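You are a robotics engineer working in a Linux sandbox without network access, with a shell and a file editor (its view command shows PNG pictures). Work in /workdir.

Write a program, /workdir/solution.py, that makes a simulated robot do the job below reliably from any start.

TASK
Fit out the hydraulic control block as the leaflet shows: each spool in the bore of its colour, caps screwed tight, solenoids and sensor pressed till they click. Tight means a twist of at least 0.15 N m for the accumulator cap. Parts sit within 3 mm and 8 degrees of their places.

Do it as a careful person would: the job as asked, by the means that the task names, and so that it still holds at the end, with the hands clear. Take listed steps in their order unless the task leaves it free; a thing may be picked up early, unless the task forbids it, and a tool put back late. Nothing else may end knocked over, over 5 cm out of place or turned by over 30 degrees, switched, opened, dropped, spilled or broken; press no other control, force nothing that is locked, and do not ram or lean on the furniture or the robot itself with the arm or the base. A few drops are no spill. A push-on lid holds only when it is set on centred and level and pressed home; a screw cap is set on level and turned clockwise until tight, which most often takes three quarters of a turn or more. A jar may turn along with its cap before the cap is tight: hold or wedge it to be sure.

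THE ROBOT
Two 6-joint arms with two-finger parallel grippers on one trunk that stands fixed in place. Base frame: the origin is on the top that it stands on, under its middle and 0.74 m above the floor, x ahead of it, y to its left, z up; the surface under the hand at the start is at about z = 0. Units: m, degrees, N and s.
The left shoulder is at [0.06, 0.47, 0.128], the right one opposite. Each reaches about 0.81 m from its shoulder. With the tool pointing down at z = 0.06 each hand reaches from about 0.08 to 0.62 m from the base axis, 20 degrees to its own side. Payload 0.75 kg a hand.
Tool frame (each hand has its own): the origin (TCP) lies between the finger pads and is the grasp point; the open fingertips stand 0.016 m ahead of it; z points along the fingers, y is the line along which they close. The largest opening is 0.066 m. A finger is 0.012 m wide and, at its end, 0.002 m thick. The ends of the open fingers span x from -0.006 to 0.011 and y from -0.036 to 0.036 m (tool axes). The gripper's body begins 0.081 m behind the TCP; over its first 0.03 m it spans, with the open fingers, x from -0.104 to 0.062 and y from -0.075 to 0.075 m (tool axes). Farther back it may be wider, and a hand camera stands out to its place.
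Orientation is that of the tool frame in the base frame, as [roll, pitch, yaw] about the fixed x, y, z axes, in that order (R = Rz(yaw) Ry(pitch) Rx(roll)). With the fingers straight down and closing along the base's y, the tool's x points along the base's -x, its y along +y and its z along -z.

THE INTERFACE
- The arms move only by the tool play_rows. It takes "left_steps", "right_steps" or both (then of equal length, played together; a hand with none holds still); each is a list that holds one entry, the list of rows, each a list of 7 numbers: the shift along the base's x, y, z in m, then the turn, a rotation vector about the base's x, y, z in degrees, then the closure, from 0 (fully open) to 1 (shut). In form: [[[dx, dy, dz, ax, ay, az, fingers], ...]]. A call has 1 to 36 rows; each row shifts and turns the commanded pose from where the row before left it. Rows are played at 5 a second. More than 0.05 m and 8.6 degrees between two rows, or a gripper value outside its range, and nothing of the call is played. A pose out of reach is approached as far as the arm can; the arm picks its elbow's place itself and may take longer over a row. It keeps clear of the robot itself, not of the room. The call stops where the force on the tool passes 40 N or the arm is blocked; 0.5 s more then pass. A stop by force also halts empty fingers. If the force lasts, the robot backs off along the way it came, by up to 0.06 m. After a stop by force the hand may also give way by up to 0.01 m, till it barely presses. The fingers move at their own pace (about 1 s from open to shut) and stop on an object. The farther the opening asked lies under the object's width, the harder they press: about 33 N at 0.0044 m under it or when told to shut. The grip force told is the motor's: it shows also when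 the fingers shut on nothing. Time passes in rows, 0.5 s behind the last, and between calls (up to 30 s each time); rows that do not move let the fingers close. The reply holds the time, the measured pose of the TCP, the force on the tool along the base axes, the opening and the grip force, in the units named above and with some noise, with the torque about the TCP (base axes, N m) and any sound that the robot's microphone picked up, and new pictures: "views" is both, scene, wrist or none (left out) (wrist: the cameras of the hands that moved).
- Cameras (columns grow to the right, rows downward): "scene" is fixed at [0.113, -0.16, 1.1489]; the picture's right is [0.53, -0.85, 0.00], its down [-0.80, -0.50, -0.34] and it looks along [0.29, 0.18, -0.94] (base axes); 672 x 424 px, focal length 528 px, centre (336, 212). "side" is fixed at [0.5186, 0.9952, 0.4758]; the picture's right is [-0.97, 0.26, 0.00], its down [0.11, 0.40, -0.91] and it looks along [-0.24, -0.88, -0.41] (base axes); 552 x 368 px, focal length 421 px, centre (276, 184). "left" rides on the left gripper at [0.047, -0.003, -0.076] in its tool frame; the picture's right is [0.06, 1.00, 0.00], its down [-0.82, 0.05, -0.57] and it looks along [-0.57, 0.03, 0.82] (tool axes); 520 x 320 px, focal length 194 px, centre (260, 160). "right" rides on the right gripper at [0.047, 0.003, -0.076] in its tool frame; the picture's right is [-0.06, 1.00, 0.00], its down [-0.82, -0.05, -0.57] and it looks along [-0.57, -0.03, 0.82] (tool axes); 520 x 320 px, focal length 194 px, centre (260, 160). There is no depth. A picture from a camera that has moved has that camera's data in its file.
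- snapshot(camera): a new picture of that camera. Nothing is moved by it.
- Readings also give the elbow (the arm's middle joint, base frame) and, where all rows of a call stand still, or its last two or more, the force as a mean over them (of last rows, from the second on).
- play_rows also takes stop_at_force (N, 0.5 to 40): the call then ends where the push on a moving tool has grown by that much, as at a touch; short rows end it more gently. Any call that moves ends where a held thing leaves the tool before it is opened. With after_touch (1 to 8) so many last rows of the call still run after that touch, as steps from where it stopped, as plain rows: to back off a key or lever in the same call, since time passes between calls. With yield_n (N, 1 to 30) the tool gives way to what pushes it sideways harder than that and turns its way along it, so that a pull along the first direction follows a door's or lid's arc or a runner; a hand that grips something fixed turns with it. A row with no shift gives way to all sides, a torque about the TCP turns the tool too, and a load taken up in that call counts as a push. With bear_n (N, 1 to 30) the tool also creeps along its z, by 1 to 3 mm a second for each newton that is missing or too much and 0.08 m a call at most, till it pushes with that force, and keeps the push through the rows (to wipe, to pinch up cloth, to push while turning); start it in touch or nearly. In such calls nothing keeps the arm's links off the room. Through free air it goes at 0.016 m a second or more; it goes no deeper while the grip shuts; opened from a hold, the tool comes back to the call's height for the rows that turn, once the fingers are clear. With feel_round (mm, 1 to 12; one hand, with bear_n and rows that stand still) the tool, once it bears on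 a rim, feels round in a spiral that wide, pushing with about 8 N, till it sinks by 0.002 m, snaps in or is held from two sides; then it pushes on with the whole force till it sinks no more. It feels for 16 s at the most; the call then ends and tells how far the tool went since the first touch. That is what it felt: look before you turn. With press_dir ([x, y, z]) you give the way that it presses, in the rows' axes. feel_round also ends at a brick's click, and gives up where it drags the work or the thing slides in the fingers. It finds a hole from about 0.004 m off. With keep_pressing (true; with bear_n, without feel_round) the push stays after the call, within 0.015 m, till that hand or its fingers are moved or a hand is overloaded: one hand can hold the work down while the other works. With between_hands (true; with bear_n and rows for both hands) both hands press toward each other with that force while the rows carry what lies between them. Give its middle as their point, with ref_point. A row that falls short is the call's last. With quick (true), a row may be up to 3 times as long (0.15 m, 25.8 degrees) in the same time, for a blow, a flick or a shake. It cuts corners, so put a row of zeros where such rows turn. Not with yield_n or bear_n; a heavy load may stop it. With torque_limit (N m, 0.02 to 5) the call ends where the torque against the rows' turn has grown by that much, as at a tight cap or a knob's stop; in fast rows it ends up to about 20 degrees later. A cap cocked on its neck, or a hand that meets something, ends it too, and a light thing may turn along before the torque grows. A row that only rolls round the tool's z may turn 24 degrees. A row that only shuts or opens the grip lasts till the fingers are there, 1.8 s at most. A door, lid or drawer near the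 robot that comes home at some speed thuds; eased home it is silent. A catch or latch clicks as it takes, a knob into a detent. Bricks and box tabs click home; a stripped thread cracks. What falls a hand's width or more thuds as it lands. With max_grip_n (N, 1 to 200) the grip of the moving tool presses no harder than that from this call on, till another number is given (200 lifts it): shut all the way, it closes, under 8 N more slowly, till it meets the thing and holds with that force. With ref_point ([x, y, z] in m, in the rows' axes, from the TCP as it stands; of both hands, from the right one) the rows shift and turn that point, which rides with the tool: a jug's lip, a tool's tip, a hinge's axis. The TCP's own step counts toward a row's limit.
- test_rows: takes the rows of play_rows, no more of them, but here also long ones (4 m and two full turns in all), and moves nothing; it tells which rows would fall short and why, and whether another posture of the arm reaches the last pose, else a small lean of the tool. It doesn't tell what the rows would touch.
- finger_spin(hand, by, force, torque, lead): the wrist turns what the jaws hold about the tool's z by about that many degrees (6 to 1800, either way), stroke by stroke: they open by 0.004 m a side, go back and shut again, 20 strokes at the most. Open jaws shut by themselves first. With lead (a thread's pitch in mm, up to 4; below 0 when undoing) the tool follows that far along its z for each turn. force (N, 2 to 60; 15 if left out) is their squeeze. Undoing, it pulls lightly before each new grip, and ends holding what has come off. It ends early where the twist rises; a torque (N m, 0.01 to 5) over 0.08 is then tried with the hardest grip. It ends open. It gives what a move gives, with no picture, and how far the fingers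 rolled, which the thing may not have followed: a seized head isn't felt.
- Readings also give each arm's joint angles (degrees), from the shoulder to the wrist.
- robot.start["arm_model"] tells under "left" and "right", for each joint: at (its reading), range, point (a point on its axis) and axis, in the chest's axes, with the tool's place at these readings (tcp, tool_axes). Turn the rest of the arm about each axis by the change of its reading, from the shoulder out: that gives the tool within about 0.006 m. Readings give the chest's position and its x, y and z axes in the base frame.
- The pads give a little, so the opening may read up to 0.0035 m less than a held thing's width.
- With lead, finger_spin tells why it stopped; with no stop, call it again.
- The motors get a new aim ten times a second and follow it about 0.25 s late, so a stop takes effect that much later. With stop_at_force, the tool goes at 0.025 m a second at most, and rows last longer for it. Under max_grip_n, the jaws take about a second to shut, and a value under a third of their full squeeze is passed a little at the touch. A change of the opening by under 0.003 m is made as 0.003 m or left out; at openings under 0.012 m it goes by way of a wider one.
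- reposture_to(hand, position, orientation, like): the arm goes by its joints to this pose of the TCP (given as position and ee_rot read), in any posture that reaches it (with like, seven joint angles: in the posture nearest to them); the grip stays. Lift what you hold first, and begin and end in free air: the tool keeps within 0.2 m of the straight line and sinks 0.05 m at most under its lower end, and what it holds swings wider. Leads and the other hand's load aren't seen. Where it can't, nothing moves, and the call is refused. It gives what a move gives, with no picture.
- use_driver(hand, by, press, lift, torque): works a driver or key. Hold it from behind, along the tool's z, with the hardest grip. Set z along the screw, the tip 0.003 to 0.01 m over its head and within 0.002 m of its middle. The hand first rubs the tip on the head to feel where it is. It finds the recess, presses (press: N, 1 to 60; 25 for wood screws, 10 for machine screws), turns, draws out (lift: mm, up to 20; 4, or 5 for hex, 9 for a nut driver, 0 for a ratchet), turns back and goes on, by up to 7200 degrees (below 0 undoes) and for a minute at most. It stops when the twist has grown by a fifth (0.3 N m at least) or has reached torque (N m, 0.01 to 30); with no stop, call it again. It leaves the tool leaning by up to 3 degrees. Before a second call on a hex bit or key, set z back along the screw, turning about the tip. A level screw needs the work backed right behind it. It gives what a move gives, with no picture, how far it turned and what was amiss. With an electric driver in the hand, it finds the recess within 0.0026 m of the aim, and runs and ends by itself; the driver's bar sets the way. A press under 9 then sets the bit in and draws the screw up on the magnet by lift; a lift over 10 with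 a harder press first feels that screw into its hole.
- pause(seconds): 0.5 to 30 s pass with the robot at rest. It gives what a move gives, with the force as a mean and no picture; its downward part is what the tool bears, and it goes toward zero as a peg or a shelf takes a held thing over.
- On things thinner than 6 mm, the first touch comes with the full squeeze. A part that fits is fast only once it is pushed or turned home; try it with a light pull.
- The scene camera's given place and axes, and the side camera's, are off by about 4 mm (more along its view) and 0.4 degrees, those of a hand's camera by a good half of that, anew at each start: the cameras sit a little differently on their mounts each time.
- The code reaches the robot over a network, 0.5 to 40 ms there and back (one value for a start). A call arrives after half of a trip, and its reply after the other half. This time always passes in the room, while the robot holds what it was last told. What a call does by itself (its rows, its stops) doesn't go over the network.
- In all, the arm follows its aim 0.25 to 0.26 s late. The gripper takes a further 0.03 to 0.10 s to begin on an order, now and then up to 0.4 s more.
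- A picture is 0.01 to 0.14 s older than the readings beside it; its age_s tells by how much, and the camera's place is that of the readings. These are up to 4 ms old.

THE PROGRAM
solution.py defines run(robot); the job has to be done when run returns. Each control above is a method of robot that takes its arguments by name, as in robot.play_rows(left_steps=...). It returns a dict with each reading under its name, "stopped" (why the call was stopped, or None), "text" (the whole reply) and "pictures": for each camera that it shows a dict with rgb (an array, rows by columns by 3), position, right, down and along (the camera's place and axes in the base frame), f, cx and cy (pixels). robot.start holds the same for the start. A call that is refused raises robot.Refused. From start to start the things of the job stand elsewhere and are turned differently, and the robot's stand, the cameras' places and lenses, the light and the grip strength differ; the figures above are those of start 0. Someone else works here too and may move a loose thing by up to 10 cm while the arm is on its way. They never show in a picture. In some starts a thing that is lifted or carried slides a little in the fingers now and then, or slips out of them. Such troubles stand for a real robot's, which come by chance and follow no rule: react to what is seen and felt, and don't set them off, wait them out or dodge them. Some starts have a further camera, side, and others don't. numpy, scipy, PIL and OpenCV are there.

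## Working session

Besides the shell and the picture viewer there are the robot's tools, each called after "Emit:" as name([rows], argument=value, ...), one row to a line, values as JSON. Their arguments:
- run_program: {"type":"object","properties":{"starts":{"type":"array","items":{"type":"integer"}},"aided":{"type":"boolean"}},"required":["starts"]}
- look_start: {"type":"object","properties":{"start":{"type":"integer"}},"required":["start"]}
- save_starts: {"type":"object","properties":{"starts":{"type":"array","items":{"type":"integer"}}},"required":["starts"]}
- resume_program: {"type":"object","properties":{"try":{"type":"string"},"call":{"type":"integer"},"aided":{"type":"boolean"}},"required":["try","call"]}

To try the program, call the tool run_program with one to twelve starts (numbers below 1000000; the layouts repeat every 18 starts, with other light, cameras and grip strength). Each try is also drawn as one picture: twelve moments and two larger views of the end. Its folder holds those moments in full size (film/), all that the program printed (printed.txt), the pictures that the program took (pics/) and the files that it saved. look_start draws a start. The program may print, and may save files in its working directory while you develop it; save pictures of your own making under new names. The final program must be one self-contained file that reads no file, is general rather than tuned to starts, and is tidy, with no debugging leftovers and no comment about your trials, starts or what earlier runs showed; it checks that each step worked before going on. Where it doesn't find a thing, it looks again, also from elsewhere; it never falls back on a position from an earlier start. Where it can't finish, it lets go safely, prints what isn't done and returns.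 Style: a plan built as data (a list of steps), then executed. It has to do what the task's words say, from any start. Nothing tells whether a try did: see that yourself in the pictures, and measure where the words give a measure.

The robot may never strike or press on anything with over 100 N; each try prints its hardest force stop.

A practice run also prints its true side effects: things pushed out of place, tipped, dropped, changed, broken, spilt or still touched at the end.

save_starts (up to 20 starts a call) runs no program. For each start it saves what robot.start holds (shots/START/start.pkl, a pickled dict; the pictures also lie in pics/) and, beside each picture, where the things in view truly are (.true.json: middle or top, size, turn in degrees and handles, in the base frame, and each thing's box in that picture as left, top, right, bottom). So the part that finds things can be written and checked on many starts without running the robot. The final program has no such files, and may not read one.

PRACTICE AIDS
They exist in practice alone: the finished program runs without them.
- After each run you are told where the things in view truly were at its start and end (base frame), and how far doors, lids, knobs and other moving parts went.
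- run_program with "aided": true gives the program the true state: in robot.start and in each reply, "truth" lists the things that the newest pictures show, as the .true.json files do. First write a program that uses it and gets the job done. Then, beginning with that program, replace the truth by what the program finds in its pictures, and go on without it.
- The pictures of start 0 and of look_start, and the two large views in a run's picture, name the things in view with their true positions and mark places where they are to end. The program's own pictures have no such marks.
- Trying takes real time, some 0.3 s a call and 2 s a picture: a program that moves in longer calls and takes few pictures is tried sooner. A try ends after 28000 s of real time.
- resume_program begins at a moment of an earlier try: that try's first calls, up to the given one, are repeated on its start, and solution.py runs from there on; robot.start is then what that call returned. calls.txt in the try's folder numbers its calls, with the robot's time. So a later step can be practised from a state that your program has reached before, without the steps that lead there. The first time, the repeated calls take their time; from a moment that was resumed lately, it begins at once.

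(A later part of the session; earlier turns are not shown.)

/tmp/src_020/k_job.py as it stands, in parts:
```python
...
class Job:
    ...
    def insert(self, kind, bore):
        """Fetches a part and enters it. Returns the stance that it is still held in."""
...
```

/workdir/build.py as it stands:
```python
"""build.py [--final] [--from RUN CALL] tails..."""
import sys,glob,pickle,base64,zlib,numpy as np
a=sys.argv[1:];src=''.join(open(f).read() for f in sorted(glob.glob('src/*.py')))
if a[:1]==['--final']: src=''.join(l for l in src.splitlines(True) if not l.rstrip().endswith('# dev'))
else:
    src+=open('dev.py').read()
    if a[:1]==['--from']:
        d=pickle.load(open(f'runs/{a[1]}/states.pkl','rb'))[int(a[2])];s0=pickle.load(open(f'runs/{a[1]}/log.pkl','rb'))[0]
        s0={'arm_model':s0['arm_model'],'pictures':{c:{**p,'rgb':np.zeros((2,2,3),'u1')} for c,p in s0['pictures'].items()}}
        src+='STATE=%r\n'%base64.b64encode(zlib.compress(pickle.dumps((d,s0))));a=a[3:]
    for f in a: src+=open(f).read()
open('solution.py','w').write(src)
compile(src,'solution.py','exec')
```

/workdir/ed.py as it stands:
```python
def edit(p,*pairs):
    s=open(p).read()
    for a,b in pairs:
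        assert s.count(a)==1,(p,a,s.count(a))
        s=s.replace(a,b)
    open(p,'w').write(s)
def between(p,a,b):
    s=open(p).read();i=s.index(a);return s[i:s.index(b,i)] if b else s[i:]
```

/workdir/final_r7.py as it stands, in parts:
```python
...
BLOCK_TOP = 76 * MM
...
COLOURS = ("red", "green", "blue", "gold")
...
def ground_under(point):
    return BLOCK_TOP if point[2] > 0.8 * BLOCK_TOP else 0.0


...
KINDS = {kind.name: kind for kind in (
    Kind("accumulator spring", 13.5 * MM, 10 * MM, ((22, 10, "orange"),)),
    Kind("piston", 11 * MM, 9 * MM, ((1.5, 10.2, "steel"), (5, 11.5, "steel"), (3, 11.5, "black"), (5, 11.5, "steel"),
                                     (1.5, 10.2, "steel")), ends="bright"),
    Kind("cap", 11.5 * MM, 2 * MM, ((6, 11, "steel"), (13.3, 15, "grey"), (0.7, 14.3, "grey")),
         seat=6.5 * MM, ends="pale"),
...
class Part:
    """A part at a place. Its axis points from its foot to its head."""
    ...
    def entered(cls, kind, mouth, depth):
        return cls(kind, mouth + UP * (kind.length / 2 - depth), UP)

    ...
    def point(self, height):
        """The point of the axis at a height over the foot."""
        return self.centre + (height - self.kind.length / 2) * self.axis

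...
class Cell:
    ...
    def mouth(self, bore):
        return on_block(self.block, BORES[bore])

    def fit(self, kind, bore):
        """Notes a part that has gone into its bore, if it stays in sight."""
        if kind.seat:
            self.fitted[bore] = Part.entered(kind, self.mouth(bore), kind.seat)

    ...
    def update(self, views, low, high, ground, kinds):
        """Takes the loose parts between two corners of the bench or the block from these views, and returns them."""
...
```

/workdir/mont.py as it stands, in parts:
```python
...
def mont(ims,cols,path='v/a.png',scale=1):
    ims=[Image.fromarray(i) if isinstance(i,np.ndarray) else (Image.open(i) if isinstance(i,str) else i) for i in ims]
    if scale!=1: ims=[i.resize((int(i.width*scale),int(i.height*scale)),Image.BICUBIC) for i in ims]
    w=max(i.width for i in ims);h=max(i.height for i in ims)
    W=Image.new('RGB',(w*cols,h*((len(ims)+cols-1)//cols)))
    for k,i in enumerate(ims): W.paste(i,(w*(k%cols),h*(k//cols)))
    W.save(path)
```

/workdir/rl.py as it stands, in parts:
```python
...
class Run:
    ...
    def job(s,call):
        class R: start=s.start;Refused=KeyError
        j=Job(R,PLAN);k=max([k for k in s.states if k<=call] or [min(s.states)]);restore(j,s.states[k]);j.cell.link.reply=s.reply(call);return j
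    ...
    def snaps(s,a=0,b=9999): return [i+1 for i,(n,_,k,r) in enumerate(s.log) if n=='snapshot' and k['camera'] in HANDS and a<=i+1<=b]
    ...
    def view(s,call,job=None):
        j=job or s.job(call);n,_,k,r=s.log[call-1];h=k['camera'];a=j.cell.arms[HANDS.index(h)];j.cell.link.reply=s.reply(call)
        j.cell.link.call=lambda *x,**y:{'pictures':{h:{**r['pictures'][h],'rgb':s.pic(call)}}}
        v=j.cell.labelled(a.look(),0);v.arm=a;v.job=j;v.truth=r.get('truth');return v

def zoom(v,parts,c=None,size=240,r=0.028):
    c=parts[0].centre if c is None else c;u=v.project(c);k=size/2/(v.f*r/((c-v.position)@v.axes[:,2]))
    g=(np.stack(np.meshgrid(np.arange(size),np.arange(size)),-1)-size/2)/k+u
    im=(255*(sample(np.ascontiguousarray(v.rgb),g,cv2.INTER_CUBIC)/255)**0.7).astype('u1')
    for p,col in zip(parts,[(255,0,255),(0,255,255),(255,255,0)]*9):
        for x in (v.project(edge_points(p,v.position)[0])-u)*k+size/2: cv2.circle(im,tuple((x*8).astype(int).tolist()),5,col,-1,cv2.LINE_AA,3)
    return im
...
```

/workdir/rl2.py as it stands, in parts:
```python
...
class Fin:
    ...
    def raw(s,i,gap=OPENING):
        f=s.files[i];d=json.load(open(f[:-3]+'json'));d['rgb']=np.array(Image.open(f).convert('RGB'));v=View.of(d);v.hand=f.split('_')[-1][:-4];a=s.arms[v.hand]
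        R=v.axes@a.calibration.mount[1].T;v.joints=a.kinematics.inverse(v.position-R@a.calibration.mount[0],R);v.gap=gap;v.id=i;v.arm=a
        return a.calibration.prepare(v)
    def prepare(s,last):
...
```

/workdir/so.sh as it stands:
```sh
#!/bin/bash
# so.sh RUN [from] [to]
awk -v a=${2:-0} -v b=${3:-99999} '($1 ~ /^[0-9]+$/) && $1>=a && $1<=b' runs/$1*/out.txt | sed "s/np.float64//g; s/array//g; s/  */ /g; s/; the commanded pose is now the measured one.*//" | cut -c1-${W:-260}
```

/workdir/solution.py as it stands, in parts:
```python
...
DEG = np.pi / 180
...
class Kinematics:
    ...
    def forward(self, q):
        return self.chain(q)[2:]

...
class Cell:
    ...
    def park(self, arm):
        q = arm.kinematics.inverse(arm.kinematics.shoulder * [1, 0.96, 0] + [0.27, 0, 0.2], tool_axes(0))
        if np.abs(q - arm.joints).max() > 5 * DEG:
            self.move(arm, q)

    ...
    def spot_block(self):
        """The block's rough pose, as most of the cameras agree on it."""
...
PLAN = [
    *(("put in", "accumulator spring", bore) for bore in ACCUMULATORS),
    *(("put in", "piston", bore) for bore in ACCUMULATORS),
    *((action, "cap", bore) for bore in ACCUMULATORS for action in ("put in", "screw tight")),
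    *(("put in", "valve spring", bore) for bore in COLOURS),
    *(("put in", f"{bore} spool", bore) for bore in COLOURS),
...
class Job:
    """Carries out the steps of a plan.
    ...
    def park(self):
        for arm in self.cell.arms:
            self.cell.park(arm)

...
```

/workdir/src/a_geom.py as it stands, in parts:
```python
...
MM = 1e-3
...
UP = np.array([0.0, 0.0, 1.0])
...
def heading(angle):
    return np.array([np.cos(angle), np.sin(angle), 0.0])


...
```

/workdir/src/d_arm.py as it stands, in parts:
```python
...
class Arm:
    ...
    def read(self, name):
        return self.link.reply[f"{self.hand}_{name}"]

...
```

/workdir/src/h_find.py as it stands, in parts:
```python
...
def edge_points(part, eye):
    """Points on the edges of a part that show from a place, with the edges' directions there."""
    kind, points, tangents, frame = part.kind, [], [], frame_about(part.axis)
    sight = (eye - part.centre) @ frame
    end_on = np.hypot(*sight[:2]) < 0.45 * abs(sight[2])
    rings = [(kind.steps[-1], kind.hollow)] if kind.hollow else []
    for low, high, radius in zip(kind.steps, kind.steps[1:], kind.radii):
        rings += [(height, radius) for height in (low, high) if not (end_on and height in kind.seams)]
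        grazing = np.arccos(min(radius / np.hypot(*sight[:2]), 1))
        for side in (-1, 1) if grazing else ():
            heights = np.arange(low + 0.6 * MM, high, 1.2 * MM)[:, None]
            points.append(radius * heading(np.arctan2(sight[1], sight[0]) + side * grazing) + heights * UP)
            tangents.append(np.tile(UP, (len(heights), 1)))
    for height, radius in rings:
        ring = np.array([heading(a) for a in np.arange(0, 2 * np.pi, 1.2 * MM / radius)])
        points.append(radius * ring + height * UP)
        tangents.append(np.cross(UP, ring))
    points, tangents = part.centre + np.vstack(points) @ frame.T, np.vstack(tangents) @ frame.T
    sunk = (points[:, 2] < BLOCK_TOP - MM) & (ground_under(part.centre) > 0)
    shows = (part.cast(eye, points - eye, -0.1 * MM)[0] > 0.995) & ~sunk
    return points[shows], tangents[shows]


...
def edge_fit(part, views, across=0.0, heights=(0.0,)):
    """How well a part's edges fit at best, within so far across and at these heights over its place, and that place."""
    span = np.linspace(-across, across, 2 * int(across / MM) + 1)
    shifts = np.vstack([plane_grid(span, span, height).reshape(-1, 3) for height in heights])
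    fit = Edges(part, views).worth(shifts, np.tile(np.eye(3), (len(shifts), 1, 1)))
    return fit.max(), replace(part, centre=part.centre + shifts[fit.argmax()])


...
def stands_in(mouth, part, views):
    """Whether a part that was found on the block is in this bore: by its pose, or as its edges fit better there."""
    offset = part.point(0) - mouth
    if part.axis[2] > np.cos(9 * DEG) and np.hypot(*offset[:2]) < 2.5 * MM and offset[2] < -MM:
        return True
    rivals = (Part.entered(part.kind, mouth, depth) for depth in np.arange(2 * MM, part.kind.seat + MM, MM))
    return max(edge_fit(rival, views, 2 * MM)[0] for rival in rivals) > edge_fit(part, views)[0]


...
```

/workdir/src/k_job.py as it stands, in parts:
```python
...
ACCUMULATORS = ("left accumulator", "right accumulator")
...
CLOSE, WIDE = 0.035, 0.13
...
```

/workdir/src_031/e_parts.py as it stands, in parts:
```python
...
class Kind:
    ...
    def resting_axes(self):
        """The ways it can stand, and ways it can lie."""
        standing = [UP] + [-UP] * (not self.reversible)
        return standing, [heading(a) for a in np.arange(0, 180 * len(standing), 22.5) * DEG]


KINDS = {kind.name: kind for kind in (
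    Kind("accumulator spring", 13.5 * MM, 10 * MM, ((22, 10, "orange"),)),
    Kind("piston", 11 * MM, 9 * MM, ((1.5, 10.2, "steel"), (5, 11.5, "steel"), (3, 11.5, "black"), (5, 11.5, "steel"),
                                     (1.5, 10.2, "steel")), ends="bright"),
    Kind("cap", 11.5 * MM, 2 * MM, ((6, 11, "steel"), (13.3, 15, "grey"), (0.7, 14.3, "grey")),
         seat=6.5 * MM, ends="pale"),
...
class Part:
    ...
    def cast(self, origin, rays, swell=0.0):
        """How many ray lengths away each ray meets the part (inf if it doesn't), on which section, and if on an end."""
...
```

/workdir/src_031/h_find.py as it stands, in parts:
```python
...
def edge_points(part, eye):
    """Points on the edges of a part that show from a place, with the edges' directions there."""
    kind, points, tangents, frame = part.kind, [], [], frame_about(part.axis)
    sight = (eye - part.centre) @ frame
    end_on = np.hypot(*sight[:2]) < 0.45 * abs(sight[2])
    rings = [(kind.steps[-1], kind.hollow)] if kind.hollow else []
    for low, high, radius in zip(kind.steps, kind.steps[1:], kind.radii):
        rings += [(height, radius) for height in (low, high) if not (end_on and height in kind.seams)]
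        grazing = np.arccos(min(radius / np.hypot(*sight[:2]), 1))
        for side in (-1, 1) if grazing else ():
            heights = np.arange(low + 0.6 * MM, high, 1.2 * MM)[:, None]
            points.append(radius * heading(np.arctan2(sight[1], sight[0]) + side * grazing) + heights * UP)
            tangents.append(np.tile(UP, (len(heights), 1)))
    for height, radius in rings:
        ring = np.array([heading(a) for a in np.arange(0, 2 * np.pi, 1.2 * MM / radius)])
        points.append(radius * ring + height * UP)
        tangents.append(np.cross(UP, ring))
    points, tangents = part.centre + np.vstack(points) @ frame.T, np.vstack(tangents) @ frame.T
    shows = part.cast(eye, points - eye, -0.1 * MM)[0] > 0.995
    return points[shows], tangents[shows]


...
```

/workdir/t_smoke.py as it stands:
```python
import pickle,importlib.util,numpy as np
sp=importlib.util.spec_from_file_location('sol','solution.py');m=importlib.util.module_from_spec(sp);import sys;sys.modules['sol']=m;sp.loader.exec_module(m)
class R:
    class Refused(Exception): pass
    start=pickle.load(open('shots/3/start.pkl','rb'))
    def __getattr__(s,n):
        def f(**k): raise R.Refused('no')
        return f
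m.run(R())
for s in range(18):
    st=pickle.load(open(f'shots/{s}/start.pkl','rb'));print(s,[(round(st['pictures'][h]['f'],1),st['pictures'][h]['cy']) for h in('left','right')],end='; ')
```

```bash
cd /workdir; for r in 024_start0 024_start10 024_start11 024_start12 024_start13 024_start15 024_start16 024_start17 024_start2 024_start8 024_start9 025_start20 025_start22 025_start24 025_start25 025_start32 026_start36 026_start50 030_start74 030_start84 030_start85; do W=170 ./so.sh $r | awk -v r=$r '/==/{s=$0} /on top \[\(/{print r, s; print "    ",$0}' | grep -A1 "cap\|solen\|strain\|sensor" | grep -v "^--" | cut -c1-190; done
```

```text
024_start0  648 == ('put in', 'solenoid', 'red') t1433 real2141
      676 on top [(([337.4, 57.9, 89.5]), ([-0.88, -0.48, 0.02]), 48)] [('shift solenoid', [0.338, 0.059, 0.09], 89)]
024_start0  676 == ('put in', 'solenoid', 'red') t1501 real2247
      682 on top [(([337.7, 58.1, 89.5]), ([-0.87, -0.49, 0. ]), 46)] [('shift solenoid', [0.338, 0.059, 0.09], 89)]
024_start10  989 == ('press home', 'solenoid', 'gold') t2113 real3223
     1001 on top [(([311.8, 71.4, 102.3]), ([-0.03, 0.02, 1. ]), 25)] [('shift solenoid', [0.306, 0.225, 0.095], 0), ('shift solenoid', [0.306, 0.125, 0.095], 0), ('shift sole
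024_start16  893 == ('put in', 'strainer', 'strainer') t1851 real2910
      925 on top [(([346.5, -73.8, 93.3]), ([-0.05, -0.07, -1. ]), 33)] [('shift solenoid', [0.407, -0.175, 0.095], 0), ('shift solenoid', [0.407, -0.025, 0.095], 0), ('shift 
025_start20  894 == ('put in', 'strainer', 'strainer') t1847 real2469
      923 on top [(([289.5, -19.1, 85.8]), ([ 0.9 , -0.44, -0.05]), 18)] [('shift solenoid', [0.357, -0.075, 0.095], 0), ('shift solenoid', [0.356, 0.025, 0.095], 0), ('shift 
025_start24  218 == ('put in', 'cap', 'left accumulator') t446 real660
      263 on top [(([351.7, 72. , 83.7]), ([0.01, 0.01, 1. ]), 44)] []
```

```bash
cd /workdir; cat > /tmp/a.py <<'E'
exec(open('rl2.py').read())
def riv(m,part,V): return max(edge_fit(Part.entered(part.kind,m,d),V,2*MM)[0] for d in np.arange(2*MM,part.kind.seat+MM,MM))
ims=[]
for name,call,kn,bore in (('024_start0',676,'solenoid','red'),('024_start0',682,'solenoid','red'),('024_start10',1001,'solenoid','gold'),('024_start16',925,'strainer','strainer'),('025_start20',923,'strainer','strainer'),('025_start24',263,'cap','left accumulator')):
  try:
    r=Run(name);j=r.job(call-1);c=j.cell;S=r.snaps(call-9,call)[-3:];V=[r.view(i,j) for i in S]
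    for v in V: v.labels=None
    K=KINDS[kn];m=c.mouth(bore);p=m+UP*0.01;c.fitted.pop(bore,None)
    found=c.update(V,p[:2]-CLOSE*1.5,p[:2]+CLOSE*1.5,BLOCK_TOP,[K])
    for q in found: print(name,S,(q.point(0)-m)*1e3,q.axis,'fit %.1f rival %.1f'%(edge_fit(q,V)[0],riv(m,q,V)),stands_in(m,q,V))
    if not found: print(name,'nothing; rival %.1f'%riv(m,Part.entered(K,m,0),V))
    ims.append(np.vstack([zoom(v,found,m+UP*.01,230,0.05) for v in V[:3]]))
  except Exception as e: print(name,repr(e))
mont(ims,6)
f=Fin('031',95)
f.prepare(149);c=f.c
m=c.mouth('sensor');K=KINDS['sensor']
for b in COLOURS: c.fit(KINDS['solenoid'],b)
for b in ACCUMULATORS: c.fit(KINDS['cap'],b)
c.fit(KINDS['strainer'],'strainer')
for I in ((1490,1492,1494),(2265,2267,2269),(2043,2045,2047),(2380,2382,2384),(1605,1607,1610)):
    c.loose={};V=[f.raw(i) for i in I];p=m+UP*0.01
    found=c.update(V,p[:2]-CLOSE,p[:2]+CLOSE,BLOCK_TOP,[K])
    for q in found: print(I,(q.point(0)-m)*1e3,q.axis,'fit %.1f rival %.1f'%(edge_fit(q,V)[0],riv(m,q,V)),stands_in(m,q,V))
E
time python3 /tmp/a.py | grep -v "^   "
```

```text
024_start0 nothing; rival 16.3
024_start0 nothing; rival 19.5
024_start10 nothing; rival 24.5
024_start16 nothing; rival 28.4
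025_start20 nothing; rival 35.8
025_start24 [259, 261, 263] [ 0.94  0.03 -2.3 ] [0.01 0.   1.  ] fit 44.2 rival 41.7 True
(1490, 1492, 1494) [-0.34  1.65 40.65] [ 0.03 -0.04 -1.  ] fit 32.8 rival 39.1 True
(2265, 2267, 2269) [-0.54 -1.04 39.05] [ 0.03  0.02 -1.  ] fit 33.2 rival 42.7 True
(2043, 2045, 2047) [ 0.88  1.43 40.38] [-0.01 -0.04 -1.  ] fit 31.5 rival 39.1 True
real	0m33.561s
user	0m32.665s
sys	0m1.467s
```

View /workdir/v/a.png

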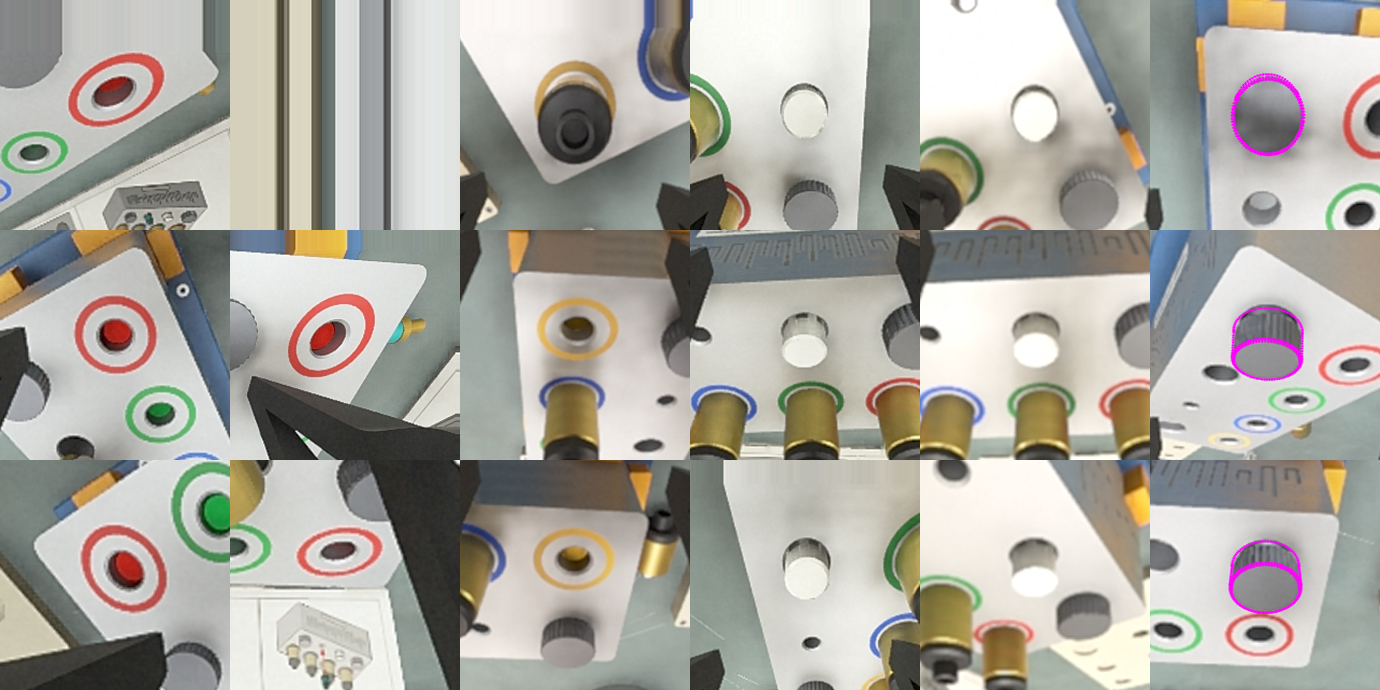

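```bash
cd /workdir; python3 - <<'E'
from ed import *
edit('src/h_find.py',('''by its pose, or as its edges fit better there."""''','''by its pose, or as its edges fit well there too."""'''),
('''for rival in rivals) > edge_fit(part, views)[0]''','''for rival in rivals) > 0.85 * edge_fit(part, views)[0]'''))
E
python3 build.py --final; python3 lint.py; cp solution.py final_r8.py; cat >> solution.py <<'E'


def run(robot):
    job = Job(robot, PLAN)
    arm = job.cell.arms[1]
    print(job.cell.spot_block(), [a.joints / DEG for a in job.cell.arms])
    q = np.array([40, 35, 11.6, 0, 110, 0]) * DEG
    position, axes = arm.kinematics.forward(q)
    q[2] = 6 * DEG
    position, axes = arm.kinematics.forward(q)
    try:
        job.cell.link.call("reposture_to", hand="right", position=position.tolist(), orientation=Rotation.from_matrix(axes).as_euler("xyz", True).tolist(), like=np.insert(q / DEG, 2, 0).tolist())
    except Trouble as e:
        print(e)
    print(arm.read("joint angles"), arm.joints / DEG)
    arm.command = None
    job.cell.park(arm)
    print(arm.read("joint angles"), arm.joints / DEG)
E
```

```text
unused global _
2337 lines, longest 120
```

Emit:
run_program(starts=[93], aided=true)

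```text
start 93: the program ran to its end; ended at 13 s after 7 calls; force stops 0; side effects: none; picture: runs/033_start93/film.png
truly, at the start (base frame, m): valve spring middle [0.482, 0.318, 0.01], turned -109.0 degrees; red spool middle [0.527, 0.383, 0.017], turned -179.0 degrees; valve spring middle [0.079, 0.278, 0.01], turned 145.0 degrees; green spool middle [0.272, 0.273, 0.017], turned 162.0 degrees; valve spring middle [0.176, 0.066, 0.01], turned -119.0 degrees; blue spool middle [0.245, 0.165, 0.017], turned 138.0 degrees; valve spring middle [0.481, 0.224, 0.01], turned -61.0 degrees; gold spool middle [0.521, 0.313, 0.017], turned -64.0 degrees; accumulator spring middle [0.223, 0.316, 0.011], turned 26.0 degrees; accumulator piston middle [0.191, 0.166, 0.008], turned 30.0 degrees; accumulator spring middle [0.491, 0.489, 0.011], turned -114.0 degrees; accumulator piston middle [0.255, 0.433, 0.008], turned 25.0 degrees; oil strainer middle [0.505, 0.185, 0.018], turned 68.0 degrees; shift solenoid middle [0.497, 0.0, 0.014], turned -117.0 degrees; shift solenoid middle [0.171, -0.093, 0.014], turned 52.0 degrees; shift solenoid middle [0.476, -0.219, 0.014], turned 75.0 degrees
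truly, at the end (base frame, m): valve spring middle [0.482, 0.318, 0.01], turned -109.0 degrees; red spool middle [0.527, 0.383, 0.017], turned -179.0 degrees; valve spring middle [0.079, 0.278, 0.01], turned 145.0 degrees; green spool middle [0.272, 0.273, 0.017], turned 162.0 degrees; valve spring middle [0.176, 0.066, 0.01], turned -119.0 degrees; blue spool middle [0.245, 0.165, 0.017], turned 138.0 degrees; valve spring middle [0.481, 0.224, 0.01], turned -61.0 degrees; gold spool middle [0.521, 0.313, 0.017], turned -64.0 degrees; accumulator spring middle [0.223, 0.316, 0.011], turned 26.0 degrees; accumulator piston middle [0.191, 0.166, 0.008], turned 30.0 degrees; accumulator spring middle [0.491, 0.489, 0.011], turned -114.0 degrees; accumulator piston middle [0.255, 0.433, 0.008], turned 25.0 degrees; oil strainer middle [0.505, 0.185, 0.018], turned 68.0 degrees; shift solenoid middle [0.497, 0.0, 0.014], turned -117.0 degrees; shift solenoid middle [0.171, -0.093, 0.014], turned 52.0 degrees; shift solenoid middle [0.476, -0.219, 0.014], turned 75.0 degrees
[ 0.38        0.094      -0.03490659] [array([ 3.90366529e+00, -1.63233489e+01,  1.12588289e+02,  1.00380471e-01,
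        8.37284357e+01,  3.79270540e+00]), array([ 3.65449760e+00, -1.63998762e+01,  1.12677051e+02,  1.00421518e-01,
        8.37168091e+01,  3.44351243e+00])]
reposture_to was refused: it found no way there; nothing moved
[3.7, -16.4, 0.0, 112.7, 0.1, 83.7, 3.4] [ 3.65449760e+00 -1.63998762e+01  1.12677051e+02  1.00421518e-01
  8.37168091e+01  3.44351243e+00]
[3.7, -16.4, 0.0, 112.7, 0.1, 83.7, 3.4] [ 3.65449760e+00 -1.63998762e+01  1.12677051e+02  1.00421518e-01
  8.37168091e+01  3.44351243e+00]
```

```bash
cd /workdir; python3 - <<'E'
from ed import *
edit('src/h_find.py',('''    sunk = (points[:, 2] < BLOCK_TOP - MM) & (ground_under(part.centre) > 0)
    shows = (part.cast(eye, points - eye, -0.1 * MM)[0] > 0.995) & ~sunk
''','''    shows = part.cast(eye, points - eye, -0.1 * MM)[0] > 0.995
'''),
('''    rivals = (Part.entered(part.kind, mouth, depth) for depth in np.arange(2 * MM, part.kind.seat + MM, MM))
''','''    rivals = (Part.entered(part.kind.stub(depth), mouth, 0) for depth in np.arange(2, part.kind.seat / MM + 1))
'''))
edit('src/e_parts.py',('''        return standing, [heading(a) for a in np.arange(0, 180 * len(standing), 22.5) * DEG]
''','''        return standing, [heading(a) for a in np.arange(0, 180 * len(standing), 22.5) * DEG]

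    def stub(self, depth):
        """What stands out of a bore when the foot is so many millimetres down in it."""
        tops = np.cumsum([section[0] for section in self.sections]) - depth
        return replace(self, sections=tuple((min(length, top), *look)
                                            for (length, *look), top in zip(self.sections, tops) if top > 0))
'''))
E
python3 build.py; sed -i 's/Part.entered(part.kind,m,d),V,2\*MM)\[0\] for d in np.arange(2\*MM,part.kind.seat+MM,MM))/Part.entered(part.kind.stub(d),m,0),V,2*MM)[0] for d in np.arange(2,part.kind.seat\/MM+1))/' /tmp/a.py; grep -n "def riv" /tmp/a.py; time python3 /tmp/a.py | grep -v "^   "
```

```text
2:def riv(m,part,V): return max(edge_fit(Part.entered(part.kind.stub(d),m,0),V,2*MM)[0] for d in np.arange(2,part.kind.seat/MM+1))
024_start0 nothing; rival 16.3
024_start0 nothing; rival 19.0
024_start10 nothing; rival 22.8
024_start16 nothing; rival 30.2
025_start20 nothing; rival 36.7
025_start24 [259, 261, 263] [ 0.91 -0.06 -2.32] [0.01 0.01 1.  ] fit 44.2 rival 41.0 True
(1490, 1492, 1494) [-0.34  1.65 40.65] [ 0.03 -0.04 -1.  ] fit 32.8 rival 39.1 True
(2265, 2267, 2269) [-0.49 -1.03 39.1 ] [ 0.02  0.02 -1.  ] fit 33.2 rival 42.7 True
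(2043, 2045, 2047) [-0.7  -0.64 39.75] [ 0.04  0.01 -1.  ] fit 32.8 rival 39.1 True
real	0m36.627s
user	0m35.369s
sys	0m1.847s
```

```bash
cd /workdir; python3 build.py --final; python3 lint.py; python3 t_smoke.py 2>&1 | grep -v "^Not done" | cut -c1-160; cp solution.py final_r8.py; rm -rf src_034; cp -r src src_034; diff final_r7.py final_r8.py; tail -15 solution.py
```

```text
unused global _
2342 lines, longest 120
Trying again, because reposture_to was refused: no.
Stopped, because play_rows was refused: no.
Trying again, because play_rows was refused: no.
Stopped, because play_rows was refused: no.
0 [(194.3, 160.0), (194.3, 160.0)]; 1 [(194.3, 160.0), (194.3, 160.0)]; 2 [(194.3, 160.0), (194.3, 160.0)]; 3 [(194.3, 160.0), (194.3, 160.0)]; 4 [(194.3, 160.0
62,64c62,63
<         self.crank = np.arccos((points[2] - points[1])[2] / self.upper)
<         lean = np.sign((points[2] - points[1]) @ heading(np.radians(model["at"][0]) * side))
<         self.crank = lean * self.crank - np.radians(model["at"][1])
---
>         outward = (points[2] - points[1]) @ heading(np.radians(model["at"][0]) * side)
>         self.crank = np.arctan2(outward, (points[2] - points[1])[2]) - np.radians(model["at"][1])
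569c568,570
<         return self.kinematics.inverse(*self.reading)
---
>         """The tool's reading gives them more finely than their own do, unless the arm is nearly straight."""
>         coarse = np.radians(np.delete(self.read("joint angles"), 2))
>         return coarse if coarse[2] < LOWEST[2] - 3 * DEG else self.kinematics.inverse(*self.reading)
650,651c651
<         if self.command is None:
<             self.take_command()
---
>         self.take_command()
661,662c661
<         if self.command is None:
<             self.take_command()
---
>         self.take_command()
711,712c710,715
<         """Holds the present pose by an absolute order, so that the command is known again."""
<         position, axes = self.kinematics.forward(self.joints - self.lag(self.joints, 0))
---
>         """Where the command is unknown, holds the pose by an absolute order. A straight arm is bent a little."""
>         if self.command is not None:
>             return
>         q = self.joints - self.lag(self.joints, 0)
>         q += max(LOWEST[2] - q[2], 0) * np.array([0, -0.47, 1, 0, -0.53, 0])
>         position, axes = self.kinematics.forward(q)
715c718
<                        like=list(self.read("joint angles")))
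---
>                        like=np.insert(q / DEG, 2, 0).round(1).tolist())
737a741
>         self.take_command()
828a833,838
>     def stub(self, depth):
>         """What stands out of a bore when the foot is so many millimetres down in it."""
>         tops = np.cumsum([section[0] for section in self.sections]) - depth
>         return replace(self, sections=tuple((min(length, top), *look)
>                                             for (length, *look), top in zip(self.sections, tops) if top > 0))
> 
1397a1408,1416
> def stands_in(mouth, part, views):
>     """Whether a part that was found on the block is in this bore: by its pose, or as its edges fit well there too."""
>     offset = part.point(0) - mouth
>     if part.axis[2] > np.cos(9 * DEG) and np.hypot(*offset[:2]) < 2.5 * MM and offset[2] < -MM:
>         return True
>     rivals = (Part.entered(part.kind.stub(depth), mouth, 0) for depth in np.arange(2, part.kind.seat / MM + 1))
>     return max(edge_fit(rival, views, 2 * MM)[0] for rival in rivals) > 0.85 * edge_fit(part, views)[0]
> 
> 
2063,2065c2082,2084
<         """Lays the load on the bench, at the given place if that can be done."""
<         cell, kind = self.cell, arm.load.kind
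<         axes = [UP] * (not kind.lies) + [heading(a) for a in np.arange(0, 360, 30) * DEG]
---
>         """Lays the load on the bench, at the given place if that can be done, and at worst just as it is held."""
>         cell, kind, as_held = self.cell, arm.load.kind, tool_axes(0) @ arm.load.axis
>         axes = [UP] * (not kind.lies) + [heading(a) for a in np.arange(0, 360, 30) * DEG] + [as_held]
2158,2162c2177,2179
<         for part in found if kind.seat else ():
<             offset = part.point(0) - mouth
<             if part.axis[2] > np.cos(9 * DEG) and np.hypot(*offset[:2]) < 2.5 * MM and offset[2] < -MM:
<                 del cell.loose[part]
<                 inside = True
---
>         if found and kind.seat and stands_in(mouth, found[0], cell.close_ups):
>             del cell.loose[found[0]]
>             inside = True
            self.persist(self.free_hands)
        self.persist(self.park)


def run(robot):
    job = Job(robot, PLAN)
    for stage in (job.start, job.finish):
        try:
            stage()
        except Exception as trouble:
            print(f"Stopped, because {trouble}.")
    for action, name, bore in job.steps:
        print(f"Not done: {action}, {name}, {bore} bore.")
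    if not job.steps:
        print("The block is fitted out.")
```

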